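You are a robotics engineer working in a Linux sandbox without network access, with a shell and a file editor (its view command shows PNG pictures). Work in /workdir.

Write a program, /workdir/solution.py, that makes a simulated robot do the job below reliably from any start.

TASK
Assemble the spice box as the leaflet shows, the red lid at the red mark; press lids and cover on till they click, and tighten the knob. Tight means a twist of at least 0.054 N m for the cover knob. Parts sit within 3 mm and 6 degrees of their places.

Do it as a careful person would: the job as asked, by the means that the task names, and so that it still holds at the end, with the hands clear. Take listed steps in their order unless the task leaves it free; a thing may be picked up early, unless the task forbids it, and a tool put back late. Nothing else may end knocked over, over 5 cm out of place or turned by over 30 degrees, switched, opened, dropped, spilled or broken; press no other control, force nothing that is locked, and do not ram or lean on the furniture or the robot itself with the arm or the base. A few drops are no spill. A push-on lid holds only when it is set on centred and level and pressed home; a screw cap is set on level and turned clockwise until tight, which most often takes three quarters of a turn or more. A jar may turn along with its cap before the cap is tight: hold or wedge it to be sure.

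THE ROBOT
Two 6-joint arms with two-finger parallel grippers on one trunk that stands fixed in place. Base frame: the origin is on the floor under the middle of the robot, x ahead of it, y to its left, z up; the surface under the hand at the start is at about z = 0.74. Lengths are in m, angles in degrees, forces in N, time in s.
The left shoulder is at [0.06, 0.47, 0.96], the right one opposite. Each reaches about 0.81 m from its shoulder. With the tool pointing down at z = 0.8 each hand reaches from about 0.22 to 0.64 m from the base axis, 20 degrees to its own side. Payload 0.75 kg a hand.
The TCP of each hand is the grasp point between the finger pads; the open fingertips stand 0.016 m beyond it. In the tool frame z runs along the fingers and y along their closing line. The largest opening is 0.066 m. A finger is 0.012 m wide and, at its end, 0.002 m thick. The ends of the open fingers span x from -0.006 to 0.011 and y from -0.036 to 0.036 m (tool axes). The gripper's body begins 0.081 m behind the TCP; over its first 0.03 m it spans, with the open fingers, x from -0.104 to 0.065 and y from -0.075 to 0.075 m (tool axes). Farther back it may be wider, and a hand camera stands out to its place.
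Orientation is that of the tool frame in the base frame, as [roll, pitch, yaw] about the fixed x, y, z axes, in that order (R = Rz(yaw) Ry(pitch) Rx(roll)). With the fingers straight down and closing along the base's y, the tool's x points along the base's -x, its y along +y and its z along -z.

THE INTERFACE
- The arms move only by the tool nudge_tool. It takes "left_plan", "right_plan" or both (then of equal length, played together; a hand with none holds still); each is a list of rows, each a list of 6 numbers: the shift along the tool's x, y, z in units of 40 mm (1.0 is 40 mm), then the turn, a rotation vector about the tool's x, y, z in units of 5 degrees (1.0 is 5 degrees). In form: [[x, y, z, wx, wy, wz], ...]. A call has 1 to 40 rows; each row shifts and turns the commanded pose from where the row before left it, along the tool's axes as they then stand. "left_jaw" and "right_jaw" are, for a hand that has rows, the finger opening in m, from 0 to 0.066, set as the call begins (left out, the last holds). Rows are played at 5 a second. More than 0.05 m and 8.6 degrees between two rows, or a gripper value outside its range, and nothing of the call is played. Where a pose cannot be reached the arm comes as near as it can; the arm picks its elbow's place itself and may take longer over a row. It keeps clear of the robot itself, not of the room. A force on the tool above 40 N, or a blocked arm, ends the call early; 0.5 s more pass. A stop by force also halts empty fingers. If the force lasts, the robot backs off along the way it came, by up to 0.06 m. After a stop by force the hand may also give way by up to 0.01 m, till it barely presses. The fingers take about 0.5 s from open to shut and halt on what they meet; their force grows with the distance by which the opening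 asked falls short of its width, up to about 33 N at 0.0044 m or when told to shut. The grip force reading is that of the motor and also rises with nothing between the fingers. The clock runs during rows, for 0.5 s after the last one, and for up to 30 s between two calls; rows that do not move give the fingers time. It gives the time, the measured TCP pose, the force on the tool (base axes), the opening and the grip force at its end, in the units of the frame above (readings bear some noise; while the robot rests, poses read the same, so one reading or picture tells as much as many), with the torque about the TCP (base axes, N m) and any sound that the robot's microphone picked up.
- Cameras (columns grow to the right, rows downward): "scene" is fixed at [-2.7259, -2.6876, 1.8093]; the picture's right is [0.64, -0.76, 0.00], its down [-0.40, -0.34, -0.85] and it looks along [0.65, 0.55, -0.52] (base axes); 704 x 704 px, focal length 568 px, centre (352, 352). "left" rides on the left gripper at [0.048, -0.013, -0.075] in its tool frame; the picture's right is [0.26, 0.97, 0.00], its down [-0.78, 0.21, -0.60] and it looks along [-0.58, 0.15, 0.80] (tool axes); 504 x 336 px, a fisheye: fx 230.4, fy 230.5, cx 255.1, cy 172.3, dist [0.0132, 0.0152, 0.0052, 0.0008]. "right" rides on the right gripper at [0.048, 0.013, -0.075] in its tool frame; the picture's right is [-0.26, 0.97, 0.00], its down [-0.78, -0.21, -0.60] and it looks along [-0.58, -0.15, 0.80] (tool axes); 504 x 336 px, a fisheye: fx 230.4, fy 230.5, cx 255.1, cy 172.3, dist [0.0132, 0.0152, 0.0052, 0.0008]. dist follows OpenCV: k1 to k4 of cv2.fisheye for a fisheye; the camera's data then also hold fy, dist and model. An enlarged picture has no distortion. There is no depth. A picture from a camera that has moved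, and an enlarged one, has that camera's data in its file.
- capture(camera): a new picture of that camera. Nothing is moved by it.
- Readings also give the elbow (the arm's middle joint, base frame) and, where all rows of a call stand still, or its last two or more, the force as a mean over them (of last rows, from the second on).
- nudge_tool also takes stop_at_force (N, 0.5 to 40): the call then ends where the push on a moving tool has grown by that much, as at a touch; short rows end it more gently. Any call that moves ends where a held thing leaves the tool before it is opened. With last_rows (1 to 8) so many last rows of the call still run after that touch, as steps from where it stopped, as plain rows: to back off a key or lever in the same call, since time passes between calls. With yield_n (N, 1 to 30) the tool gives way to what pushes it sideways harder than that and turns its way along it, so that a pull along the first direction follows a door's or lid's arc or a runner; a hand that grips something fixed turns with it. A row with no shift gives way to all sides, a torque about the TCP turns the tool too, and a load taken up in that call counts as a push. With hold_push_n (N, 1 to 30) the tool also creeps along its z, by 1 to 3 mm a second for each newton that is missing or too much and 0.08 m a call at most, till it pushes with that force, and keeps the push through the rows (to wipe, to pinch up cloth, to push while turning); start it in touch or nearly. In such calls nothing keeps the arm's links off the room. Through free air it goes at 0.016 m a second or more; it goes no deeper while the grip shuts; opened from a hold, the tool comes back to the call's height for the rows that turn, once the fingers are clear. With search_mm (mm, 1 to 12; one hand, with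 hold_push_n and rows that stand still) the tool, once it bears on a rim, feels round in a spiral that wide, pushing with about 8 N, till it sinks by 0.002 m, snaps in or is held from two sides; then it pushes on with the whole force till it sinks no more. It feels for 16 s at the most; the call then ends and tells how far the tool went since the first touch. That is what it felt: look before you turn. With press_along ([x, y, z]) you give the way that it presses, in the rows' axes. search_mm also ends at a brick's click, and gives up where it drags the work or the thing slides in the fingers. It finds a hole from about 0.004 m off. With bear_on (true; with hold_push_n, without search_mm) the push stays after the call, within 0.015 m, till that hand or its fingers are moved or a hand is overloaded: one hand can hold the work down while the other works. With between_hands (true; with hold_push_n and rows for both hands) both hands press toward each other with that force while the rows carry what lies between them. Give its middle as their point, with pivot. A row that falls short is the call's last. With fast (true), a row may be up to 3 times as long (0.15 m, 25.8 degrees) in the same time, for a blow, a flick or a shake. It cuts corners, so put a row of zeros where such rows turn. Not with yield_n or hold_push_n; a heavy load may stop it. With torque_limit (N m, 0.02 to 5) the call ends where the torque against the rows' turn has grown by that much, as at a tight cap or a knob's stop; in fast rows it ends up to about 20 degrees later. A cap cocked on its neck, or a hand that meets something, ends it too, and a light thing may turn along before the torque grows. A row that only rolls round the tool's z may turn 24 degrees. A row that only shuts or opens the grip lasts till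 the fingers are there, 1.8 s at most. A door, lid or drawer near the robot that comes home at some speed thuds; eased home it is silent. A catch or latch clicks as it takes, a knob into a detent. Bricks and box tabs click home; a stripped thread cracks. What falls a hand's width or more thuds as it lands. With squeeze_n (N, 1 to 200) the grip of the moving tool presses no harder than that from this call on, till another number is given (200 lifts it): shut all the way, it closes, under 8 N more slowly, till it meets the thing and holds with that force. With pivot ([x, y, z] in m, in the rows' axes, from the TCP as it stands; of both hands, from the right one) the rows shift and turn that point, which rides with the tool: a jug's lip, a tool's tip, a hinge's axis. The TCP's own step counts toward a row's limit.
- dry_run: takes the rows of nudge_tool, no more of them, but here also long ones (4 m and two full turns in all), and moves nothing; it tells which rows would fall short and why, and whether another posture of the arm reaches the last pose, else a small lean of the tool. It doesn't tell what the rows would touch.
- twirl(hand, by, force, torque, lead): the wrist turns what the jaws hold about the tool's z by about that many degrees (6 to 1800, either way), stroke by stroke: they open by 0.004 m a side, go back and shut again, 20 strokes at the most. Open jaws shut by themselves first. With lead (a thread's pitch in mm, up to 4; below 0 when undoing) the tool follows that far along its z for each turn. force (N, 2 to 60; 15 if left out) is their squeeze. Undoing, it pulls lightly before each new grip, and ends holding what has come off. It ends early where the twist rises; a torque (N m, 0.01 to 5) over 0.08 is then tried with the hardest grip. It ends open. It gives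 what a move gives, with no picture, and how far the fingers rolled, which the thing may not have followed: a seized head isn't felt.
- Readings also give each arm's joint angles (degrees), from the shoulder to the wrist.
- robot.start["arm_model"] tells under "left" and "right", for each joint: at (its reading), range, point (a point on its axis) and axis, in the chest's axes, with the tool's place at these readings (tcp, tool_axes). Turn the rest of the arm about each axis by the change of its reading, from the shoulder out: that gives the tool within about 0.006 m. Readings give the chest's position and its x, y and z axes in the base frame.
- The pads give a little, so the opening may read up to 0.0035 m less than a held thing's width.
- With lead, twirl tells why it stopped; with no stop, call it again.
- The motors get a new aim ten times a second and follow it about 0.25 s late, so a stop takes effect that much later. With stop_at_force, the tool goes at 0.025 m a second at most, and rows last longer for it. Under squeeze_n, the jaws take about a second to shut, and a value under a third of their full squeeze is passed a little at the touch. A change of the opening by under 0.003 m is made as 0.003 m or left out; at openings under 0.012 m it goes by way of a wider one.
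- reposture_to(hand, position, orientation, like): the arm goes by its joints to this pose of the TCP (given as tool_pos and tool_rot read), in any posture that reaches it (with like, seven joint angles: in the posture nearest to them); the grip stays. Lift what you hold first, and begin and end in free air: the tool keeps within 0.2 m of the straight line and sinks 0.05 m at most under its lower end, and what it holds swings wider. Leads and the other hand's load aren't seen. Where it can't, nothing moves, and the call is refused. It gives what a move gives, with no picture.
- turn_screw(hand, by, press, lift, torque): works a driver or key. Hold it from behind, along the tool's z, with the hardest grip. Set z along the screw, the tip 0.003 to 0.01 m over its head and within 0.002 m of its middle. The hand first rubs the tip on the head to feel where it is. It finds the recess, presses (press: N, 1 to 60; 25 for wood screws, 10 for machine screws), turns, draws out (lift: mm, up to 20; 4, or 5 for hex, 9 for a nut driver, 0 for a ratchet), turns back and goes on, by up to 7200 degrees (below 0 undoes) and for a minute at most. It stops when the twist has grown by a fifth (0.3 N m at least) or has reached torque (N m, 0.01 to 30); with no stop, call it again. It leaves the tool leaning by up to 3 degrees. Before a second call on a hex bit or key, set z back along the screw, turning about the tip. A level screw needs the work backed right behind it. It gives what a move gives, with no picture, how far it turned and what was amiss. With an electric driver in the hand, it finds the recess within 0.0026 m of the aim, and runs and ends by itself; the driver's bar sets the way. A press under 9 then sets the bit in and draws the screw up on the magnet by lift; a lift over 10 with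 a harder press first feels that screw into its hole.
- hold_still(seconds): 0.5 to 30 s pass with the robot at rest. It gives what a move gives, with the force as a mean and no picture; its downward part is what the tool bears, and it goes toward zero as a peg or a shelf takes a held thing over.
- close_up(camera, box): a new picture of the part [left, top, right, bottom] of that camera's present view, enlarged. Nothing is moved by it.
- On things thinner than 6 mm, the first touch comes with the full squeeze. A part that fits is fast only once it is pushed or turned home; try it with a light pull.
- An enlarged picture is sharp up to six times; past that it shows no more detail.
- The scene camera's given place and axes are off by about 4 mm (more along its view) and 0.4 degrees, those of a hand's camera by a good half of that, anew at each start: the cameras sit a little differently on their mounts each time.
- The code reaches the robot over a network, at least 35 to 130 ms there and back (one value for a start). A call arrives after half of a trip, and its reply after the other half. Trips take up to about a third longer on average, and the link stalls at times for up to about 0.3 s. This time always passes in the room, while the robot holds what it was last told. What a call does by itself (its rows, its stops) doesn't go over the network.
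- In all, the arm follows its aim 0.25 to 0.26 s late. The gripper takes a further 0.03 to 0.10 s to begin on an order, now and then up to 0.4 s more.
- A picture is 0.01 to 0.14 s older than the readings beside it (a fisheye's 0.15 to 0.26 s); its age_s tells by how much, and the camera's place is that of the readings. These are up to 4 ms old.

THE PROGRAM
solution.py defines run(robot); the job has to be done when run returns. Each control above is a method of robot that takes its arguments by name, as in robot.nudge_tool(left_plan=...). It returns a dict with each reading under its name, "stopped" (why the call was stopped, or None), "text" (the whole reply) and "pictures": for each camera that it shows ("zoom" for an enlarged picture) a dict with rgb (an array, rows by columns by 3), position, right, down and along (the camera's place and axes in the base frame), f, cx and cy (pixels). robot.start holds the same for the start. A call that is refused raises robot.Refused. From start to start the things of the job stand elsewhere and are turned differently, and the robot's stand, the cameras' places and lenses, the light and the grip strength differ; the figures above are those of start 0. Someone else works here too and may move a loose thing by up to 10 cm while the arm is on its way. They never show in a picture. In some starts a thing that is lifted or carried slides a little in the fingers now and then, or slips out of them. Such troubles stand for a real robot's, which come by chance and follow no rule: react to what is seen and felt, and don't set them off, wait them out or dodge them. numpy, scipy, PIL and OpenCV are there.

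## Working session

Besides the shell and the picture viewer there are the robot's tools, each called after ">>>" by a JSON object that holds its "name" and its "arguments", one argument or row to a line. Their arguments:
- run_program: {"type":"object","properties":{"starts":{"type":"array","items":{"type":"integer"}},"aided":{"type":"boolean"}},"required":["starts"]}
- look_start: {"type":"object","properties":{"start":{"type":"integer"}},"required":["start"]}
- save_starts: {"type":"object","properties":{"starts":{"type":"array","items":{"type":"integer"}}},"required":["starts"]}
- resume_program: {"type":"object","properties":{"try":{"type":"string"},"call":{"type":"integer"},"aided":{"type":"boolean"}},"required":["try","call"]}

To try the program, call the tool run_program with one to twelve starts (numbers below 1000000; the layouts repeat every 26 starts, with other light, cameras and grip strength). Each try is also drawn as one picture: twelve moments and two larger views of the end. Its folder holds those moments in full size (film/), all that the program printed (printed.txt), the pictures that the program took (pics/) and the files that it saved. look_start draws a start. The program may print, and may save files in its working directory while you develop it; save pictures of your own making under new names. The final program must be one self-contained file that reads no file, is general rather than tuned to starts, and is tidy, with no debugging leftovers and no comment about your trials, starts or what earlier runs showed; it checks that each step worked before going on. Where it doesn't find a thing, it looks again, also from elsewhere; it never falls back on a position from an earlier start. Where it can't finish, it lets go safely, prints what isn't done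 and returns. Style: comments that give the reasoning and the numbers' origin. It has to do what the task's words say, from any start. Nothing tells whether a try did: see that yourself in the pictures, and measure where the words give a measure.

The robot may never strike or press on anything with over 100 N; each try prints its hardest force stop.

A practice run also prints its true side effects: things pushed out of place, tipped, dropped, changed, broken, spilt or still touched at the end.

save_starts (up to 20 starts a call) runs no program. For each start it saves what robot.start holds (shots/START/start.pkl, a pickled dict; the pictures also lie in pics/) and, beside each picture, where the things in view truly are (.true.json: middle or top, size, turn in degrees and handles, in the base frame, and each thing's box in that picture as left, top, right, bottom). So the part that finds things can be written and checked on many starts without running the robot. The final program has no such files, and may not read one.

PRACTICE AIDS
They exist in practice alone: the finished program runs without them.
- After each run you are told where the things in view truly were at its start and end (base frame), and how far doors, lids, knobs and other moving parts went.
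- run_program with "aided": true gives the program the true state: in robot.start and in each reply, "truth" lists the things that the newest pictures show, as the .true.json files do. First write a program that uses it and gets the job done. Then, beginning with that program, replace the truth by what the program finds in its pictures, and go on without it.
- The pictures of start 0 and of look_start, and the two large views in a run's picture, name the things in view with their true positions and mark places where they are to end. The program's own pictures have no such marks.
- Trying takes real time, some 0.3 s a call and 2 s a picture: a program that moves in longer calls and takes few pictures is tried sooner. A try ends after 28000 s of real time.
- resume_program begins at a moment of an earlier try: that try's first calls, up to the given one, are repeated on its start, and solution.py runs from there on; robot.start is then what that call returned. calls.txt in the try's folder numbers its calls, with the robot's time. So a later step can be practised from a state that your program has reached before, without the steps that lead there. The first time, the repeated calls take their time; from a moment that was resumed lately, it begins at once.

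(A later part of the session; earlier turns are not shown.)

```bash
cd /workdir; ls; cat runs/058_start114/out.txt | head -80; wc -l src/*.py
```

```text
E.pkl
arm0.py
arm1.py
ba.py
base1.py
cases.pkl
clean.py
col.pkl
cov.pkl
det0.py
drop.py
dv.py
e.py
e_cups.py
e_miss.py
ed.py
endpics.py
exp1.py
final_v1.py
fitset.pkl
geo.pkl
geo2.pkl
kin.py
lag.pkl
lib1.py
logw.py
mk.sh
mkres.py
mod1.py
mont.py
o.py
o.sh
o2.py
ov.py
ov2.py
pics
runs
shots
solution.py
src
src_v5
src_v6
start0
t1.py
t10.py
t11.py
t12.py
t13.py
t14.py
t15.py
t16.py
t17.py
t18.py
t19.py
t2.py
t20.py
t21.py
t22.py
t23.py
t24.py
t25.py
t26.py
t27.py
t28.py
t29.py
t3.py
t30.py
t31.py
t32.py
t33.py
t34.py
t35.py
t36.py
t37.py
t38.py
t39.py
t4.py
t40.py
t41.py
t42.py
t43.py
t44.py
t45.py
t46.py
t47.py
t48.py
t49.py
t5.py
t50.py
t51.py
t52.py
t53.py
t54.py
t55.py
t56.py
t57.py
t58.py
t59.py
t6.py
t7.py
t8.py
t9.py
tomo.py
v
vis0.py
STEP #244 the black lid
PLAN #244 black [600 -31] right c2.1 35/-10 
    #247 fit black 0.03 v1.0 d[ 6.9 -4.4 -1.2] lean[0.0 0.2] T[ 5 -2 -1]
    #247 fit black 0.07 v1.0 d[  6.3  -6.4 -10.6] lean[-0.1  1.3] T[ 14  -4 -11]
    #247 fit black 0.02 v1.0 d[-7.4  2.6 -3.2] lean[-0.0  0.6] T[-5 14 -3]
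    #247 fit black 0.03 v1.0 d[ 2.2  7.4 -2.1] lean[ 0.2 -0.0] T[-5 19 -2]
    #247 fit black 0.03 v1.0 d[-2.7 -1.2 -1.8] lean[0.1 0.1] T[-15   1  -2]
    #247 fit black 0.22 v1.0 d[ 9.2 -2.4  0.5] lean[-0.9  0.4] T[ 2 -9  0]
    #247 fit black 0.54 v1.0 d[ 1.4 -2.1 -1.1] lean[-0.0 -0.1] T[ 4 -8 -1]
  app [1.4 1.6 4.2] trim [  3  12  19  -5  19 -14] q [39 62 45 -7 38 21] way [ 1 -1]
    #249 fit black 0.56 v1.0 d[-0.1 -0.6  0.2] lean[-0.0 -0.1] T[ 4 -9 -1]
  sink push 0 err [1.0 1.8 4.0] F[2.3 0.7 1.1]
  sink push 0 err [0.6 2.5 3.3] F[2.6 1.1 1.4]
    #254 fit black 0.52 v0.7 d[0.5 0.2 0.1] lean[-0.0  0.1] T[ 4 -9  0]
    #254 fit black 0.04 v0.7 d[-0.0  0.0  0.0] lean[0.9 1.0] T[  4 -10   0]
  picked w13.4 held [14.7 -0.1 27.7]
    #256 fit tin 0.23 v0.3 d[ 4.6 -4.6  0.3] lean[0.2 0.0] T[  5 -10   1]
    #256 fit black 0.53 v0.7 d[ 0.1 -0.0 -0.0] lean[-0.7 -0.3] T[ 6 -8  1]
    #256 fit black 0.53 v0.7 d[0.0 0.0 0.0] lean[-0.6 -0.2] T[ 6 -8  1]
  offset [-3.4  6.8 33.5]
  app [-0.9 -0.5 -0.3] trim [ -1  18  11  15   7 -30] q [43 41 80  3 25  5] way [1 1]
    #258 fit tin 0.27 v0.3 d[ 0.2 -1.6  1.0] lean[-0.4  0.4] T[  5 -11   1]
    #258 fit black 0.49 v0.7 d[ 0.2  0.0 -0.1] lean[0.0 0.1] T[ 6 -9  1] tilt1
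    #258 fit black 0.48 v0.7 d[-0.0 -0.0 -0.0] lean[0.1 0.2] T[ 6 -9  1] tilt1
  offset [-0.8  0.7  2.3]
  app [-0.1 -0.0 -1.6] trim [  1  11  17   2  -1 -23] q [42 41 80  3 25  4] way [1 1]
    #260 fit tin 0.26 v0.3 d[ 0.4 -0.6 -0.5] lean[-0.2 -0.1] T[  5 -11   1]
    #260 fit black 0.48 v0.7 d[ 0.1 -0.0 -0.1] lean[0.5 0.1] T[ 5 -9  1] tilt1
    #260 fit black 0.48 v0.7 d[-0.0 -0.0 -0.0] lean[0.4 0.0] T[ 5 -9  1] tilt1
  offset [-0.5  0.0  2.6]
   # FORCED -3.5 0
  app [-0.4 -0.1 -0.6] trim [  1  11  17   2  -1 -23] q [42 40 82  4 24  4] way [1 1]
  sink push 8 err [-0.4  0.3  0.7] F[-0.8 -0.7  9.8]
  sink push 18 err [0.3 0.3 0.4] F[ 1.7  1.8 14.0]
  sink push 28 err [0.4 0.0 0.1] F[ 3.6  3.2 20.2]
  sink push 38 err [-0.5 -1.0 -2.0] F[ 4.5  4.7 25.3]
  sink push 48 err [-0.5 -1.2 -2.4] F[ 6.6  6.6 32.1]
  sink push 0 err [0.1 1.0 0.2] F[2.6 1.4 3.0]
   # TRUE [('black cup lid', 15, [0.501, -0.046, 0.797])]
    #271 fit tin 0.26 v0.3 d[-1.7  1.3 -0.6] lean[ 0.3 -0.0] T[  3 -10   1]
    #271 fit black 0.15 v0.6 d[1.4 1.9 6.4] lean[-4.7 -4.3] T[ 7 -7 11] tilt15
    #271 fit black 0.13 v0.6 d[-0.3  0.1 -0.7] lean[-9.2 -8.7] T[ 8 -6 11] tilt15
    #271 fit black 0.12 v0.6 d[-0.4  0.0  0.4] lean[-5.0 -4.8] T[ 6 -7 11] tilt15
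    #271 fit black 0.16 v0.7 d[-1.7 -1.6  0.8] lean[1.1 1.2] T[  4 -10  12] tilt15
    #271 fit black 0.01 v0.7 d[-0.0  0.0 -0.0] lean[-0.3 -0.2] T[ 5 -9  5] tilt15
  offset [-0.8  0.3 38.0]
  app [-1.3  0.1  0.3] trim [ -15   26  -11   90   21 -123] q [43 41 83  1 20  7] way [1 1]
    #273 fit tin 0.25 v0.3 d[ 0.9 -1.6  0.5] lean[ 0.5 -0.0] T[  5 -12   1]
    #273 fit black 0.14 v0.7 d[ 0.6  0.8 -1.4] lean[0.5 0.8] T[  6 -11   9] tilt13
    #273 fit black 0.11 v0.7 d[-1.0 -0.9 -1.3] lean[-5.1 -4.3] T[  7 -10   8] tilt13
    #273 fit black 0.13 v0.7 d[ 0.1 -0.0 -0.2] lean[0.7 1.0] T[  6 -11   9] tilt13
    #273 fit black 0.39 v0.7 d[-0.3 -0.4 -2.1] lean[9.3 8.6] T[  5 -12   8] tilt13
    #273 fit black 0.13 v0.7 d[-0.0 -0.0 -0.0] lean[-0.2  0.0] T[  5 -11  11] tilt13
  offset [-3.2  0.4  0.9]
the black lid: a move was refused: row 1 steps farther than a row can; nothing moved
STEP #273 the black lid
  set_down right [606.0 -41.9 739.2] 35/-9 lean 14
    #275 fit black 0.53 v0.7 d[ 0.1  0.1 -0.1] lean[0.1 0.2] T[  7 -15  -2] tilt1
    #275 fit black 0.52 v0.7 d[-0.0 -0.0 -0.0] lean[0.2 0.2] T[  7 -15  -2] tilt1
  app [ 3.7 -1.4  8.7] trim [  5  83  10 -16 -22  21] q [ 41  58  64 -42  15  56] way [ 1 -1]
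  sink push 2 err [ 7.2  0.9 17.6] F[-6.7 -7.5 20.5]
    #281 fit tin 0.32 v0.7 d[ 0.2 -0.1  0.5] lean[0.1 0.1] T[-3 -1  1]
    #281 fit tin 0.06 v0.6 d[ 4.8 -1.9 -1.2] lean[-0.0 -0.2] T[123  70  -1]
    #282 fit tin 0.29 v0.7 d[-0.0  0.2  0.2] lean[ 0.0 -0.2] T[-3 -1  1]
SURVEY #282
  scan #283 right
    #285 fit cover 0.46 v1.0 d[ 1.1 -1.2 -1.2] lean[ 0.2 -0.3] T[ 3 -3 -1]
    #285 fit cover 0.21 v1.0 d[-0.3 -0.3  0.2] lean[0.3 0.0] T[ 3 -3 -1]
    fit colour orange [131  72  26] [ 634 -227]
  scan #286 right
    fit colour orange [138  72  29] [ 641 -239]
    #288 fit orange 0.53 v1.0 d[-0.9  0.5  0.6] lean[ 0.0 -0.0] T[ 1 -1  1]
    fit colour red [112  33  32] [ 640 -140]
    #289 fit red 0.47 v0.6 d[ 1.0 -0.2  0.8] lean[-0.2 -0.1] T[-1  0  1]
    fit colour black [35 37 41] [ 613 -392]
    #290 fit knob 0.41 v1.0 d[-2.1  1.8 -0.2] lean[ 0.2 -0.1] T[ 5 -2  0]
    fit colour green [32 72 40] [ 727 -325]
  scan #291 right
    fit colour None [49 71 52] [ 790 -190]
    fit colour blue [ 33  60 107] [603  31]
  122 src/dev.py
  559 src/p1.py
  290 src/p2.py
  719 src/p3.py
 1690 total
```

```bash
cd /workdir; cat src/p2.py
```

```text
def camera_shift(view, p, R, width):
    """How far the camera sits from its given place (tool axes), from the edges of the fingertips.

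    Also returns the share of those edges that was found.
    """
    share = np.linspace(0.12, 0.88, 14)[:, None]
    P = np.vstack([a + share * (b - a) for a, b in TIP_EDGES]) + [0, width / 2, 0]
    T = np.repeat(unit(TIP_EDGES[:, 1] - TIP_EDGES[:, 0]), len(share), 0)
    P, T = np.vstack([P * [1, -1, 1], P]), np.vstack([T * [-1, 1, -1], T]) @ R.T     # normals point off the finger
    shift, zoom = ZERO, view.f / 230
    for reach in (18, 8, 3, 2):           # in pixels of the wide picture
        at = p + (P - shift) @ R.T
        uv, _, normal = view.across(at, T)
        offsets = np.arange(-reach * zoom, reach * zoom, 0.25)
        light = view.sample(uv[:, None] + offsets[:, None] * normal[:, None], view.even).mean(-1) ** 2 / 256
        rise = light[:, 6:] - light[:, :-6]
        relative = rise / (light[:, :-6] + 25)            # favours edges that begin on the black finger
        miss = offsets[3:-3][(relative if reach > 3 else rise).argmax(1)]
        good = (relative.max(1) > 0.15) & view.sees(uv)
        J, weight = -view.slope(at, normal) @ R, good
        for scale in (8, 4, 2, 1, 0.5, 0.5):              # the given place is good to about 3 mm
            step = np.linalg.solve(J.T * weight @ J + EYE / 0.003 ** 2, J.T * weight @ miss - shift / 0.003 ** 2)
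            weight = good / (1 + ((J @ step - miss) / scale / zoom) ** 2) ** 2
        shift = shift + step
    return shift, np.mean(good & (abs(J @ step - miss) < 0.7 * zoom))


# ------------------------------------------------------------------ an arm

JOINTS = [0, 1, 3, 4, 5, 6]               # the third entry of the readings is no joint
# From moving the joints to and fro: friction leaves each short of its aim by PLAY, the arm's weight
# bends it by DROOP for each metre of level lever, and it gives way with STIFFNESS (N m / rad).
PLAY = np.radians([0.27, 0.68, 0.38, 0.15, 0.24, 0.25])
DROOP = np.radians([0, 2.25, 1.3, 0, 1.5, 0])
STIFFNESS = np.array([200., 350., 350., 60., 100., 60.])


class Arm:
    """Steers an arm by the joint angles that its rows stand for, so as to allow for droop and friction.

    q are the joints as read and aim as commanded; p and R is the tool's true pose as far as known.
    """

    def __init__(self, robot, name):
        self.robot, self.name = robot, name
        model, chest = robot.start['arm_model'][name], np.array(robot.start['chest position'])
        self.q0, self.limits = np.radians(model['at'])[JOINTS], np.radians(model['range'])[JOINTS]
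        self.pivots, self.axes = np.array(model['point'])[JOINTS] + chest, unit(np.array(model['axis'])[JOINTS])
        self.p0 = np.array(model['tcp']) + chest
        self.R0 = Rotation.from_matrix(np.array(model['tool_axes']).T).as_matrix()
        self.shoulder = self.pivots[1]
        self.clockwise = np.sign(self.axes[5] @ self.R0[:, 2])        # the two arms count their last joints oppositely
        # The tool is turned from its reading as by a fixed error in each joint, and shifted by a fixed offset.
        self.errors, self.offset = np.zeros(6), ZERO
        self.read(robot.start)
        self.settle()
        self.wide = View(robot.start['pictures'][name])
        self.wide.R, self.wide.t = self.R.T @ self.wide.R, self.R.T @ (self.wide.t - self.p)   # kept in the tool frame
        self.camera_t, self.camera_score = self.wide.t, 0.
        self.held = None                  # the part in the fingers, in the tool frame
        self.way = np.ones(6)             # the side on which each joint's play lies after approach()
        self.trim = np.zeros(6)           # the bias of slow approaches; fast moves run on and would spoil it

    def chain(self, q):
        """Tool pose as it would be read and its Jacobian, for one or many joint vectors."""
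        R, t, axes, pivots = np.broadcast_to(EYE, q.shape[:-1] + (3, 3)), ZERO, [], []
        turns = turned(self.axes * (q - self.q0)[..., None])
        for i in range(6):
            axes.append(R @ self.axes[i])
            pivots.append(R @ self.pivots[i] + t)
            R = R @ turns[..., i, :, :]
            t = pivots[i] - R @ self.pivots[i]
        p, axes = R @ self.p0 + t, np.stack(axes, -1)
        return p, R @ self.R0, np.concatenate([np.cross(axes, p[..., None] - np.stack(pivots, -1), axis=-2), axes], -2)

    def pose(self, q):
        """The same for the true pose."""
        p, R, J = self.chain(q)
        return p + self.offset, turned(J[..., 3:, :] @ self.errors) @ R, J

    def solve(self, p, R, q, pose=None):
        """Joints for one or many poses by Newton steps from q, and whether they get there."""
        for _ in range(25):
            now_p, now_R, J = (pose or self.pose)(q)
            miss = np.concatenate([p - now_p, turn_of(R @ now_R.swapaxes(-1, -2))], -1)
            there = abs(miss).max(-1) < 2e-5
            if there.all():
                break
            Jt = J.swapaxes(-1, -2)
            step = np.linalg.solve(Jt @ J + 1e-6 * np.eye(6), Jt @ miss[..., None])[..., 0]
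            q = q + step / np.maximum(1, abs(step).max(-1, keepdims=True) / 0.3)
        return q, there & ((q > self.limits[:, 0]) & (q < self.limits[:, 1])).all(-1)

    def joints(self, p, R, q=None):
        q, there = self.solve(p, R, self.q if q is None else q)
        if not there:
            raise Trouble(f'the {self.name} arm cannot reach {p.round(3)}')
        return q

    def strain(self, p, R):
        """For many poses: 0 if easily reached, 2 with the elbow 31 degrees from straight, infinite beyond.

        Nearer to straight the arm stops short, and a wrist bent by under 20 degrees swings about.
        """
        q = np.tile(np.radians([0, 20, 80, 0, 80, 0.]), (len(p), 1))
        q[:, 0] = np.radians(bearing((p - self.shoulder).T)) * self.axes[0, 2]
        q, there = self.solve(p, R, q)
        _, _, elbow, roll, bend, _ = np.degrees(q).T
        easy = there & (elbow > 31) & (elbow < 160) & (bend > 20) & (abs(roll) < 75)
        return np.where(easy, np.maximum(0, (48 - elbow) / 12) ** 2, np.inf)

    def facing(self, X, tilt, turn=0.):
        """Tool axes with the fingers tilted from straight down, away from the shoulder and then turned."""
        lean = turned(np.multiply.outer(np.radians(tilt), [0, -1, 0]))
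        return yawed(bearing(X - self.shoulder) + turn) @ lean @ DOWN

    def eased(self, p, R):
        """The pose, leaned away from the shoulder if that is needed to keep the elbow 40 degrees from straight."""
        leans = turned(np.outer(np.radians(np.arange(25)), unit(np.cross(p - self.shoulder, UP)))) @ R
        return p, leans[np.argmax(self.strain(np.tile(p, (25, 1)), leans) < 0.45)]

    def read(self, reply):
        p = np.array(reply[self.name + '_tool_pos'])
        R = Rotation.from_euler('xyz', reply[self.name + '_tool_rot'], degrees=True).as_matrix()
        # The pose is given more finely than the joint angles, so these are worked out from it.
        self.q = self.solve(p, R, np.radians(reply[self.name + '_joint angles'])[JOINTS], self.chain)[0]
        self.width = reply[self.name + '_gripper_width']

    @property
    def p(self):
        return self.pose(self.q)[0]

    @property
    def R(self):
        return self.pose(self.q)[1]

    def load(self):
        """The held part in the base frame."""
        return self.held.at(self.p + self.R @ self.held.X, self.R @ self.held.R)

    def droop(self, q):
        return DROOP * self.chain(q)[2][2]

    def settle(self):
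        """After a stop the robot aims at where it is; bias is what droop and play leave unexplained."""
        self.aim, self.bias = self.q + self.droop(self.q), np.zeros(6)

    def send(self, aims, jaw=None, may_stop=False, **options):
        """Play one row for each joint vector. Returns the reply; an early end is trouble unless may_stop."""
        p, R, _ = self.chain(np.array([self.aim, *aims]))
        shifts = np.einsum('nji,nj->ni', R[:-1], np.diff(p, axis=0)) / 0.04
        turns = np.degrees(turn_of(R[:-1].swapaxes(1, 2) @ R[1:])) / 5
        options[self.name + '_plan'] = np.c_[shifts, turns].tolist()
        if jaw is not None:
            options[self.name + '_jaw'] = float(jaw)
        try:
            reply = self.robot.nudge_tool(**options)
        except self.robot.Refused as refusal:
            raise Trouble(f'a move was refused: {refusal}') from None
        self.aim = aims[-1]
        self.read(reply)
        if reply['stopped'] or 'out of reach' in reply['text']:
            self.settle()
            if self.held and 'left the tool' in reply['text']:
                name, self.held = self.held.kind.name, None
                raise Trouble(f'the {name} left the fingers')
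            if not may_stop:
                raise Trouble(f"the {self.name} arm was stopped: {reply['stopped'] or 'out of reach'}")
        return reply

    def follow(self, path, jaw=None):
        """Lead each joint by its play in the direction that it runs, and learn the bias from where it ends."""
        lead = np.clip(self.aim - self.q - self.droop(self.q) - self.bias, -PLAY, PLAY)
        last, reversal, running, aims = self.q, self.q, np.zeros(6), []
        for q in path:
            side = np.sign(q - last) * (abs(q - last) > np.radians(0.03))
            reversal = np.where(side * running < 0, last, reversal)
            running, lead, last = np.where(side, [side, side * PLAY, q], [running, lead, last])
            aims.append(last + self.droop(q) + self.bias + lead)
        # A push may have left the aim far off. The rows at the end bring the arm to rest before a picture.
        self.send(self.line(aims[0], 0.04) + aims[1:] + aims[-1:] * 2, jaw)
        lag = self.aim - self.q - self.droop(self.q)
        moved = (self.q - reversal) * running > np.radians(0.1)
        self.bias = np.clip(np.where(moved, lag - lead, self.bias), lag - PLAY, lag + PLAY)

    def route(self, start, end, n):
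        """n poses up to the end, on an arc round the shoulder: that stays in reach and keeps a load upright."""
        def polar(p, R):
            angle = bearing(p - self.shoulder)
            return angle, (p - self.shoulder) @ yawed(angle), yawed(-angle) @ R
        (a0, p0, R0), (a1, p1, R1) = polar(*start), polar(*end)
        for share in np.arange(1, n + 1) / n:
            around = yawed(a0 + share * (a1 - a0))
            yield self.shoulder + around @ (p0 + share * (p1 - p0)), around @ R0 @ turned(share * turn_of(R0.T @ R1))

    def move(self, *poses, step=0.025, jaw=None):
        """Go through the poses, by at most step and 5 degrees a row."""
        path, start = [self.q], (self.p, self.R)
        for end in poses:
            n = np.ceil(max(1, norm(end[0] - start[0]) / step, np.degrees(norm(turn_of(start[1].T @ end[1]))) / 5))
            for p, R in self.route(start, end, int(n)):
                path.append(self.joints(p, R, path[-1]))
            start = end
        for i in range(1, len(path), 35):                             # a call takes 40 rows, and follow() adds some
            self.follow(path[i:i + 35], jaw)

    def travel(self, p, R, height, jaw=None):
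        """Up, across with the TCP at that height or more, and down."""
        self.move(self.eased(self.p + max(0, height - self.p[2]) * UP, self.R),
                  self.eased(p + max(0, height - p[2]) * UP, R), (p, R), jaw=jaw)

    def approach(self, p, R, gain):
        """Come down the last 16 mm in one sweep, every joint running from a known side of its play.

        This ends within about 1 mm, where small corrections would stick. gain: how much of the miss is learnt.
        """
        path = [self.joints(p + rise * UP, R) for rise in (0.016, 0.012, 0.008, 0.004, 0)]
        self.way = np.where(path[-1] < path[0], -1., 1.)
        self.way[[0, 3, 5]] = 1           # these hardly move on the way down, so they get a run of their own
        aims = np.array([q + self.droop(q) + self.trim + self.way * PLAY for q in path])
        aims -= np.outer([1, 2 / 3, 1 / 3, 0, 0], self.way * np.radians([0.3, 0, 0.2, 0.2, 0, 0.2]))
        back = aims[0] - self.way * (2 * PLAY + np.radians(0.1))
        self.send([*self.line(back, 0.02), back, *aims, aims[-1], aims[-1]])
        self.bias = self.trim = self.trim + gain * (path[-1] - self.q)

    def line(self, aim, step):
        """Aims from the present one to another, by at most step and 7 degrees a row; over 8.6 would be refused."""
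        p, R, _ = self.chain(np.array([self.aim, aim]))
        n = int(max(norm(p[1] - p[0]) / step, np.degrees(norm(turn_of(R[0].T @ R[1]))) / 7)) + 1
        return list(np.linspace(self.aim, aim, n + 1)[1:])

    def sink(self, p, R, push=0., step=0.003, may_stop=False):
        """Go on down after approach(), with the joints wound up for a push (N) straight down at the end."""
        q = self.joints(p, R)
        aim = q + self.droop(q) + self.trim + self.way * PLAY - push * self.chain(q)[2][2] / STIFFNESS
        return self.send(self.line(aim, step) + [aim] * (3 if push else 1), may_stop=may_stop)

    def roll(self, degrees, step, **options):
        """Turn the last joint alone; positive is clockwise seen from behind the hand."""
        aim = self.aim + np.radians([0, 0, 0, 0, 0, degrees * self.clockwise])
        return self.send(list(np.linspace(self.aim, aim, int(abs(degrees) / step) + 2)[1:]), **options)

    def set_jaw(self, width):
        self.send([self.aim] * 4, width)

    def park(self):
        """Wait in front of the shoulder, out of the other arm's way."""
        p = self.shoulder + [0.3, 0, 0]
        if norm(self.p - p) > 0.03:
            self.travel(p, self.facing(p, 0), TABLE + 0.17)

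    def mounted(self, view):
        """Give a view its camera's true pose at the joints that it was taken with."""
        p, R, _ = self.pose(view.q)
        view.R, view.t = R @ self.wide.R, p + R @ self.camera_t
        return view

    def look(self, X=None, radius=0.):
        """A wide picture, or one enlarged round X."""
        if X is None:
            view = View(self.robot.capture(camera=self.name)['pictures'][self.name])
        else:
            X = (X - self.p) @ self.R + self.wide.t - self.camera_t
            half = int(np.clip(self.wide.f * np.arctan(radius / norm(X - self.wide.t)), 42, 150))
            u, v = np.clip(self.wide.pixel(X), half, self.wide.size - half).astype(int).tolist()
            reply = self.robot.close_up(camera=self.name, box=[u - half, v - half, u + half, v + half])
            view = View(reply['pictures']['zoom'])
        view.q = self.q
        self.mounted(view).mask_fingers(self.p, self.R, self.width)
        return view

    def check_camera(self):
        """Find where the camera really sits on the hand; the best of several tries is kept."""
        view = self.look(self.p - 0.005 * self.R[:, 2], 0.036)
        view.mask[:] = True
        view.t = self.p + self.R @ self.wide.t
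        shift, score = camera_shift(view, self.p, self.R, self.width)
        if score > self.camera_score:
            self.camera_t, self.camera_score = self.wide.t + shift, score

    def face(self, X, tilt, turn, distance=0.28):
        """Bring the camera that far from X, with X 18 degrees off the fingers' line, where they hide least."""
        R = self.facing(X, tilt, turn)
        p = X - R @ (self.camera_t + distance * np.array([-0.31, 0, 0.95]))
        # If that is out of reach, take the nearest place on the line from the shoulder that is not.
        shifts = np.array(sorted(np.arange(-0.3, 0.2, 0.02), key=abs))
        places = p + np.outer(shifts, unit((X - self.shoulder) * [1, 1, 0]))
        strain = self.strain(places, np.broadcast_to(R, (len(places), 3, 3)))
        self.travel(places[np.argmax(strain < 0.2)], R, TABLE + 0.15)
```

```bash
cd /workdir; sed -n 1,420p src/p3.py
```

```text
# ------------------------------------------------------------------ the job

# Heights of a part's foot over the tin's, measured in pictures: where it first meets its seat, and home.
CUP_ENTRY, CUP_HOME = mm(15, 4)
LID_ENTRY, LID_HOME = mm(49, 43)
COVER_ENTRY, COVER_HOME = mm(33, 20.3)
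KNOB_ENTRY, KNOB_ON_STUD, KNOB_HOME = COVER_HOME + mm(75, 70.5, 64.8)
PUSHES = (8, 18, 28, 38, 48)              # N asked; friction leaves 35 of the last, and a push fit takes up to 25
TWIST = 0.1                               # N m; nearly twice the 0.054 asked, as the reading is rough
TILTS, TURNS = np.arange(-10, 46, 5), np.arange(-90, 91, 10)          # of the hand; flatter, it sees too little
# Where to look for things, on the left half of the area and mirrored on the right. Worked out from the
# cameras' fields less the fingers: one round shows 97 % of the area, and three show it at least twice.
SPOTS = np.c_[mm((420, 60), (620, 40), (620, 180), (580, 340), (320, 360), (300, 140)), np.full(6, TABLE)]
WANTED = [(CUP, None)] * 7 + [(LID, colour) for colour in LID_SEATS] + [(COVER, None), (KNOB, None)]
AWKWARD = 5                               # the cost of a move at which a second grip is worth thinking of
# A way to move a part: the tool's axes to take it and to put it, and the spot on the table if it goes to one.
Move = namedtuple('Move', 'cost arm part take put spot')
# Least scores of fit(). In the open a part reaches 0.2 to 0.6 and a look-alike under 0.17. At its
# known place it still shows 0.09 in the hand's shade, against 0.02 for bare table.
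FOUND, STILL_THERE = 0.18, 0.06
LID_FOUND = 0.31                          # a lid reaches 0.35 or more, and an open cup up to 0.28 of a lid's outline
FALLEN_FOUND = 0.45                       # least credit(): a fallen part gets 0.5 to 0.9, and clutter seldom 0.4


def grip_point(part, R):
    """TCP for tool axes R: the pads on the part's axis, the fingertips at its grip height and off what it lies on."""
    axis = part.R[:, 2]
    ahead = np.maximum(0.005, (axis @ R @ (PAD - FINGER[:2]).T).max(-1))
    p = part.X + np.multiply.outer(part.kind.grip + ahead, axis) - R @ PAD
    p[..., 2] += np.maximum(0, max(TABLE, part.hull()[:, 2].min()) + 0.006 - fingertips(p, R))
    return p


def fingertips(p, R):
    """Their height."""
    return p[..., 2] + (R @ FINGER[:2].T)[..., 2, :].min(-1)


def colour_name(view, points, table):
    """The lid colour seen at the points, if any."""
    rgb = view.colour(points) / table * BEIGE
    tint = rgb / max(rgb.max(), 0.5) @ np.exp(2j * np.pi * np.arange(3) / 3)      # saturation and hue
    if abs(tint) < 0.2:                   # the table has 0.24, black and white up to 0.13, the others 0.5 or more
        return 'black' if rgb.max() < 0.7 else 'white' if rgb.max() > 1.05 else None
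    misses = {name: abs((np.angle(tint, deg=True) - hue + 180) % 360 - 180) for name, hue in HUES.items()}
    name = min(misses, key=misses.get)
    return name if abs(tint) > 0.4 and misses[name] < 15 else None


def upright(part, about):
    return part.leaned(swing(part.R[:, 2], UP), about)


def best_of(parts):
    return max(parts, key=lambda part: part.score, default=None)


def refind(view, part, shift, lean, others):
    """As measure. A stretched arm may be 15 mm off, so after a poor fit the places round about are tried too."""
    found = measure(view, part, shift, lean, others)
    if found.score > FOUND:
        return found
    steps = circle(2 * np.max(shift) / 1000, 0, 6)
    other = best_of(measure(view, part.at(part.X + step), shift, lean, others) for step in steps)
    return other if other.score > FOUND else found


class Job:
    def __init__(self, robot):
        self.arms = [Arm(robot, 'right'), Arm(robot, 'left')]
        self.arm = self.arms[0]           # the one at work; the other is parked
        self.tin = None
        self.loose = []                   # parts that lie about
        self.ground = []                  # points where things were seen standing: between them there is table
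        self.origin = None                # where and how the held part can be set down if its step fails
        self.tried = []                   # the arm and tool axes of this step's earlier tries
        self.goal = None                  # sort, colour and place of the part that is being fitted
        self.lost = None                  # where the hand was when a step failed
        self.search_turns = cycle((0, -40, -20))      # of the hand, so that no search repeats the last one's views
        self.tight = False

    def use(self, arm):
        if arm is not self.arm:
            self.arm.park()
        self.arm = arm
        return arm

    def things(self, but=None):
        return [thing for thing in (self.tin, *self.loose) if thing is not but]

    def near(self, part):
        """The things that may hide some of the part."""
        return [thing for thing in self.things() if 0.02 < apart(thing.X, part.X) < thing.kind.radius + 0.15]

    # -------------------------------------------------------------- finding things

    def rounds(self):
        """Go from spot to spot, then again turned to either side."""
        for turn in (0, 35, -35):
            for arm in sorted(self.arms, key=lambda arm: arm is not self.arm):
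                for X in SPOTS * [1, np.sign(arm.shoulder[1]), 1]:
                    self.use(arm).face(X, 5, turn)
                    yield

    def sight_tin(self, lean):
        """The tin as the hand now sees it, turned to its red mark, and the picture; None if it is not in sight."""
        view, guesses = self.arm.look(), []
        for guess in Plan(view).tin():
            if self.tin:                  # it looks the same every sixth of a turn, but what is in it does not
                sixths = np.round((bearing(self.tin.R[:, 0]) - bearing(guess.R[:, 0])) / 60)
                guess = self.tin.at(guess.X, guess.R @ yawed(60 * sixths))
            guesses.append(fit(view, guess, 4, (lean, lean, 3)))
        tin = best_of(guesses)
        if tin is None or tin.score < STILL_THERE:
            return None, None
        view = self.arm.look(tin.X + 0.02 * UP, 0.125)
        tin = fit(view, tin, 2, (lean, lean, 1))
        # The mark is a 36 mm long red stretch of the rim; steel and table have a redness under 0.1.
        mark = np.c_[np.full(9, 100.7), np.linspace(-10, 10, 9), np.full(9, 32)] / 1000
        red, green, _ = np.array([view.colour(tin.point(mark @ R.T)) for R in yawed(np.arange(6) * 60)]).T
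        redness = np.nan_to_num((red - green) / (red + green + 20))
        if redness.max() > 0.2:
            tin.R = tin.R @ yawed(60 * redness.argmax())
        elif not self.tin:
            return None, None
        return (tin, view) if tin.score > FOUND else (None, None)

    def find_tin(self, lean):
        for _ in self.rounds():
            tin, _ = self.sight_tin(lean)
            if tin:
                self.tin = upright(tin, ZERO)
                return
        raise Trouble('the tin was not found')

    def calibrate(self):
        """Learn how each tool is off its readings: the tin must come out upright and in one place in all views."""
        sightings = []
        for arm in sorted(self.arms, key=lambda arm: arm is not self.arm):
            count = 0
            for tilt, turn in ((5, 0), (10, 45), (30, 0), (10, -45), (20, -20), (20, 20), (0, 20)):
                self.use(arm).face(self.tin.X, tilt, turn, 0.25)
                if arm.camera_score < 0.85:
                    arm.check_camera()
                tin, view = self.sight_tin(3)
                if tin:
                    sightings.append([arm, view, view.R.T @ (tin.X - view.t), view.R.T @ tin.R])
                    count += 1
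                if count == 4:
                    break
            if count < 2:
                raise Trouble(f'the {arm.name} hand did not get the tin in sight')

        def misses(x):
            # Scales: what the task gives for the errors, and how well one picture tells the tin's pose.
            for arm, values in zip(self.arms, x[:18].reshape(2, 9)):
                arm.errors, arm.offset = np.radians(2.5) * values[:6], 0.004 * values[6:]
            self.tin = self.tin.at(np.r_[x[18:20], TABLE], yawed(x[20]))
            result = [x[:18]]
            for arm, view, X, R in sightings:
                arm.mounted(view)
                result += [(view.t + view.R @ X - self.tin.X) / 0.002,
                           np.degrees(turn_of(view.R @ R @ self.tin.R.T)) / [0.5, 0.5, 0.3]]
            return np.concatenate(result)
        x = np.r_[np.zeros(18), self.tin.X[:2], bearing(self.tin.R[:, 0])]
        for _ in range(2):                # the second time the fits start from upright, where they go wrong least
            x = least_squares(misses, x, loss='soft_l1', f_scale=2, x_scale='jac').x
            misses(x)
            for sighting in sightings:
                view = sighting[1]
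                tin = fit(view, self.tin.at(view.t + view.R @ sighting[2]), 2, 0.7)
                sighting[2:] = view.R.T @ (tin.X - view.t), view.R.T @ tin.R

    def missing(self):
        wanted = WANTED[len(self.tin.contents):]
        for part in self.loose:
            if (part.kind, part.colour) in wanted:
                wanted.remove((part.kind, part.colour))
        return wanted

    def scan(self):
        """Add the parts in sight: round edges name places, and an enlarged picture of each decides."""
        plan = Plan(self.arm.look())
        table = plan.table_colour()
        # Lids go first, as their colours tell them from all else. The numbers are the least that
        # the rings of true parts score, and how many places are worth an enlarged picture.
        for kind, least, most in ((LID, 0.6, 9), (COVER, 0.22, 2), (KNOB, 0.5, 2), (CUP, 0.33, 9)):
            for X in plan.places(kind, least):
                part = Part(kind, X)
                if any(apart(X, thing.X) < kind.radius + thing.kind.radius - 0.006 for thing in self.things()):
                    continue
                if kind is LID:
                    part.colour = colour_name(plan.view, part.point(circle(0.017, 0.009)), table)
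                if kind is KNOB and colour_name(plan.view, part.point(circle(0.008, 0.026)), table) != 'black':
                    continue
                if (kind, part.colour) not in self.missing() or most == 0:
                    continue
                most -= 1
                part = measure(self.look_at(part), part, (4, 4, 1.5), 0.5, self.near(part))
                sure = part.score * min(1, part.shown / 0.85) > (LID_FOUND if kind is LID else FOUND)
                if sure and abs(part.X[2] - TABLE) < 0.0045:
                    self.loose.append(part.at(np.r_[part.X[:2], TABLE], EYE))

    def survey(self):
        """Map the loose parts afresh."""
        self.loose = []
        for _ in self.rounds():
            self.scan()
            if not self.missing():
                break
        self.ground += [thing.hull()[:, :2] for thing in self.things()]

    def look_at(self, part):
        return self.arm.look(part.point(part.kind.height / 2 * UP), part.kind.radius + 0.025)

    def credit(self, patch, part, table):
        """The score of a fallen part's pose, or 0 if it has the wrong colour, floats or lies inside something."""
        hull, blocks = part.hull(), np.vstack([thing.blocks() for thing in self.things()])
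        middle, low = hull.mean(0), hull[:, 2].min()
        under = blocks[apart(blocks, middle) < blocks[:, 3] + part.kind.radius + 0.01]
        within = (apart(blocks, middle) < blocks[:, 3]) & (blocks[:, 2] > middle[2] + 0.003) & (blocks[:, 3] < 0.1)
        if not TABLE - 0.012 < low < max([TABLE, *under[:, 2]]) + 0.008 or within.any():     # depth is rough
            return 0.
        body = part.point(np.vstack([circle(radius / 2, z) for radius, z in part.kind.profiles[0]]))
        colour = colour_name(patch.view, body, table)
        fitting = colour == (part.colour or 'black') if part.kind in (LID, KNOB) else colour not in HUES
        # A cup looks much the same both ways up, and what slides out of the fingers falls foot first.
        return fitting * (patch.support(part) / 2 + part.score + 0.05 * part.R[2, 2])

    def search(self, X, turn, guesses=()):
        """The likeliest missing part round X on the table or on the tin, and its credit."""
        arm = self.use(min(self.arms, key=lambda arm: apart(X, arm.shoulder) - 0.1 * (arm is self.arm)))
        X = np.r_[X[:2], TABLE + 0.04]
        if apart(X, self.tin.X) < TIN.radius:
            X[2] = max(X[2], self.tin.blocks()[:, 2].max() - 0.01)
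        arm.face(X, 5, turn, 0.24)
        table, view = Plan(arm.look()).table_colour(), arm.look(X, 0.1)
        patch = Patch(view, X, [fit(view, self.tin, 3, 0.6), *self.loose])
        for kind, colour in dict.fromkeys(self.missing()):
            guesses += patch.poses(Part(kind, X, colour=colour))
        parts = [measure(view, guess, (3, 3, 10), 8, axes=swing(UP, unit(view.t - guess.X))) for guess in guesses]
        pairs = [(part, self.credit(patch, part, table)) for part in parts]
        return max(pairs, key=lambda pair: pair[1], default=(None, 0))

    def find_fallen(self):
        """Search patch by patch, outward from where the part was lost. It has to show alike from two sides."""
        steps = np.arange(-4, 5) * 0.11
        patches = [X for X in self.lost + np.stack(np.meshgrid(steps, steps, 0), -1).reshape(-1, 3)
                   if ((X[:2] > AREA[0]) & (X[:2] < AREA[1])).all()]
        turn = next(self.search_turns)
        for X in sorted(patches, key=lambda X: apart(X, self.lost)):
            first, credit = self.search(X, turn)
            if credit > FALLEN_FOUND:
                middle = first.hull().mean(0)
                part, credit = self.search(middle, turn + 40, (first,))
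                if credit > FALLEN_FOUND and norm(part.hull().mean(0) - middle) < 0.015:
                    part.fallen = True
                    self.loose.append(part)
                    return part
        raise Trouble(f'the {self.missing()[0][0].name} was not found')

    # -------------------------------------------------------------- choosing a grip

    def grips(self, arm, part, opening, but, tilts=TILTS, turns=TURNS):
        """For each tilt against the part's axis, the cost and the tool axes of the best grip; infinite for none."""
        R = part.R @ arm.facing(part.X, np.repeat(tilts, len(turns)), np.tile(turns, len(tilts)))
        p = grip_point(part, R)
        # A little tilt keeps the hand's front camera off the leaflet; much of it gives a poor, flat view.
        tilt = np.degrees(np.arctan2(-R[:, 2, 0], -R[:, 2, 2]))
        turn = (bearing(R[:, :, 1].T) - bearing(part.X - arm.shoulder) + 90) % 360 - 180
        cost = ((tilt - 10) / 35) ** 2 + (turn / 60) ** 2
        cost += np.maximum(arm.strain(p, R), arm.strain(p + 0.09 * UP, R))
        cost[abs(R[:, 2, 1]) > 0.15] = np.inf                         # the fingers come straight down on either side
        for other, earlier in self.tried:  # what went wrong once is better done a little differently
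            cost += (other is arm) * (norm(turn_of(R @ earlier.T), axis=1) < np.radians(12))
        able = np.isfinite(cost)
        P = p[able, None] + hand_points(opening) @ R[able].swapaxes(1, 2)
        for block in np.vstack([STAND, [0, 0, TABLE, 100], *(thing.blocks() for thing in self.things(but))]):
            if able.any() and apart(block, part.X) < block[3] + 0.2:
                gap = np.hypot(np.maximum(apart(P, block) - block[3], 0), np.maximum(P[..., 2] - block[2], 0)).min(1)
                cost[able] += np.where(gap > 0.002, 2 * np.maximum(0, 1 - gap / 0.012) ** 2, np.inf)
        best = cost.reshape(len(tilts), -1).argmin(1) + len(turns) * np.arange(len(tilts))
        return cost[best], R[best]

    def leg(self, arm, part, X, start=None):
        """The best way for an arm to take the part to X, from where it stands or from another start."""
        taking, take = self.grips(arm, part if start is None else part.at(start), part.kind.opening, part)
        putting, put = self.grips(arm, part.at(X), part.kind.release, part)
        i = (taking + putting).argmin()   # the tilt has to be the same at both ends
        return Move(taking[i] + putting[i], arm, part, take[i], put[i], None)

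    def righting(self, arm, part, spot):
        """The best way to take a fallen part to a spot. It turns by 90 degrees at most, so it may still lean."""
        before, after = np.arange(-10, 181, 10), np.arange(-10, 61, 10)
        taking, take = self.grips(arm, part, part.kind.opening, part, before, np.arange(-180, 180, 10))
        putting, put = self.grips(arm, part.at(spot, EYE), part.kind.opening, part, after)
        total = taking[:, None] + putting + abs(before[:, None] - after) / 4
        i, j = np.unravel_index(total.argmin(), total.shape)
        return Move(total[i, j], arm, part, take[i], put[j], spot)

    def free_spots(self, part):
        """Bare places on the table round the tin, those first that both arms reach best."""
        spots = np.vstack([self.tin.X + circle(TIN.radius + part.kind.radius + gap, 0, 36) for gap in (0.025, 0.06)])
        spots[:, 2] = TABLE
        free = Delaunay(np.vstack(self.ground)).find_simplex(spots[:, :2]) >= 0
        for thing in self.things(part):
            free &= apart(spots, thing.X) > thing.kind.radius + part.kind.radius + 0.02
        return sorted(spots[free], key=lambda X: max(apart(X, arm.shoulder) for arm in self.arms))

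    def direct(self, part, X):
        return min((self.leg(arm, part, X) for arm in self.arms), key=lambda move: move.cost)

    def relay(self, part, X):
        """The best move to a free spot from which the part can be taken on to X, costed for both."""
        moves = [Move(np.inf, None, part, None, None, None)]
        for spot in self.free_spots(part)[::2][:6]:
            move = self.direct(part, spot)
            if move.cost < np.inf:
                onward = min(self.leg(arm, part, X, spot).cost for arm in self.arms)
                moves.append(move._replace(cost=move.cost + onward + 1, spot=spot))
        return min(moves, key=lambda move: move.cost)

    def choose(self, parts, X):
        """Which part to take to X and how. If no arm reaches both ends well, it first goes to a spot between."""
        parts = sorted(parts, key=lambda part: apart(part.X, X))[:3]
        move = min((self.direct(part, X) for part in parts), key=lambda move: move.cost)
        if move.cost > AWKWARD:
            move = min(move, self.relay(move.part, X), key=lambda move: move.cost)
        if move.cost == np.inf:
            raise Trouble(f'there is no way to take the {move.part.kind.name} to its place')
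        return move

    # -------------------------------------------------------------- taking and carrying

    def headroom(self):
        """A height at which the TCP of an empty hand passes over everything."""
        return max(thing.blocks()[:, 2].max() for thing in self.things()) + 0.05

    def sight(self, part, shift):
        lean = 3 if part.fallen else 0.5
        found = refind(self.look_at(part), part, (shift, shift, min(shift, 3)), lean, self.near(part))
        if found.score < STILL_THERE:
            raise Trouble(f'the {part.kind.name} is not to be seen where it was')
        return found if part.fallen else upright(found, part.kind.grip * UP)

    def grasp(self, kind):
        self.arm.set_jaw(0)
        if not -0.005 < self.arm.width - kind.width < 0.002:          # the pads give by up to 3.5 mm
            raise Trouble(f'the fingers closed to {self.arm.width:.4f} m, which is not the {kind.name}')

    def pick(self, part, R, origin=None):
        arm, kind = self.arm, part.kind
        above = (part.hull()[:, 2].max() + 0.008 - fingertips(grip_point(part, R), R)) * UP
        arm.travel(grip_point(part, R) + above + 0.027 * UP, R, self.headroom(), kind.opening)
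        seen = self.sight(part, 5)
        for attempt in range(6):          # a second look also shows whether it still stands where it did
            arm.approach(grip_point(seen, R) + above, R, 0.3 if attempt else 0.7)
            seen = self.sight(seen, 2)
            # The pads are 10 mm wide, and the open fingers have 7 mm or more to spare on each side.
            miss = (arm.p - grip_point(seen, R)) * [1, 1, 0] @ R
            if abs(miss[0]) < 0.0025 and abs(miss[1]) < 0.003:
                break
        else:
            raise Trouble(f'the hand does not come to rest over the {kind.name}')
        p = grip_point(seen, R)
        arm.sink(p, R)
        if arm.p[2] > p[2] + 0.003:       # a stretched arm may stop short, and would hold only the part's very top
            arm.sink(p - 0.8 * (arm.p - p), R)
        self.grasp(kind)
        self.loose.remove(part)
        self.origin = origin or (seen.X, R)
        arm.held = seen.at(arm.R.T @ (seen.X - arm.p), arm.R.T @ seen.R)
        arm.move((arm.p + 0.02 * UP, R), step=0.01)
        self.in_hand(arm.look(arm.p, kind.radius + 0.03), gain=-1)

    def in_hand(self, view, others=(), gain=0.06):
        """Measure the held part. The fingers centre it and square it, but it may slide and swivel between them.

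        Steel before steel misleads, so the pose known so far stands unless a new one scores more by gain.
        """
        arm, kind, known = self.arm, self.arm.held.kind, self.arm.load()
        R = swing(arm.held.R[:, 2], unit(arm.held.R[:, 2] * [1, 0, 1])) @ arm.held.R
        X = arm.held.point(kind.grip * UP) * [1, 0, 1] - kind.grip * R[:, 2]
        swivel = 0.1 if kind is KNOB else 3                           # too little of the knob shows to tell its lean
        part = measure(view, known.at(arm.p + arm.R @ X, arm.R @ R), (3, 0.25, 3), (0.2, swivel, 0.2), others, arm.R)
        if kind is LID and part.score < LID_FOUND:                    # pressed askew, it is fitted to the wrong ring
            starts = [part.leaned(turned(np.radians(lean) * arm.R[:, 1]), kind.grip * UP) for lean in (-8, 0, 8)]
            part = best_of(fit(view, start, (2, 0.25, 2), (0.2, 1.5, 0.2), others, arm.R) for start in starts)
        known.score = measure(view, known, 0.01, 0.01, others).score
        if part.score < known.score + gain:
            return known
        arm.held = part.at(arm.R.T @ (part.X - arm.p), arm.R.T @ part.R)
        return part

    def holding_at(self, X, R):
        """The tool pose, with axes near R, that has the held part upright at X; a fallen one leans as R has it."""
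        held = self.arm.held
        if not held.fallen:
            R = swing(R @ held.R[:, 2], UP) @ R
        return np.r_[(X - R @ held.X)[:2], X[2] - (held.hull() @ R[2]).min()], R

    def carry(self, X, R):
        """Take the held part's foot to X, 25 mm over what stands on the way."""
        arm = self.arm
        p, R = self.holding_at(X, R)
        way = np.array([point for point, _ in arm.route((arm.p, arm.R), (p, R), 40)])
        room = arm.held.kind.radius + (0.2 if arm.held.fallen else 0.04)      # a hand laid flat is as low as its load
        blocks = np.vstack([thing.blocks() for thing in self.things()])
        tops = [block[2] for block in blocks if apart(way, block).min() < block[3] + room]
        arm.travel(p, R, max([TABLE, *tops]) + 0.025 + p[2] - X[2])

    def let_go(self, opening):
        arm = self.arm
        arm.held = None
        arm.set_jaw(opening)
        arm.move(arm.eased(arm.p + 0.04 * UP, arm.R), step=0.01)

    def set_down(self, X, R):
```

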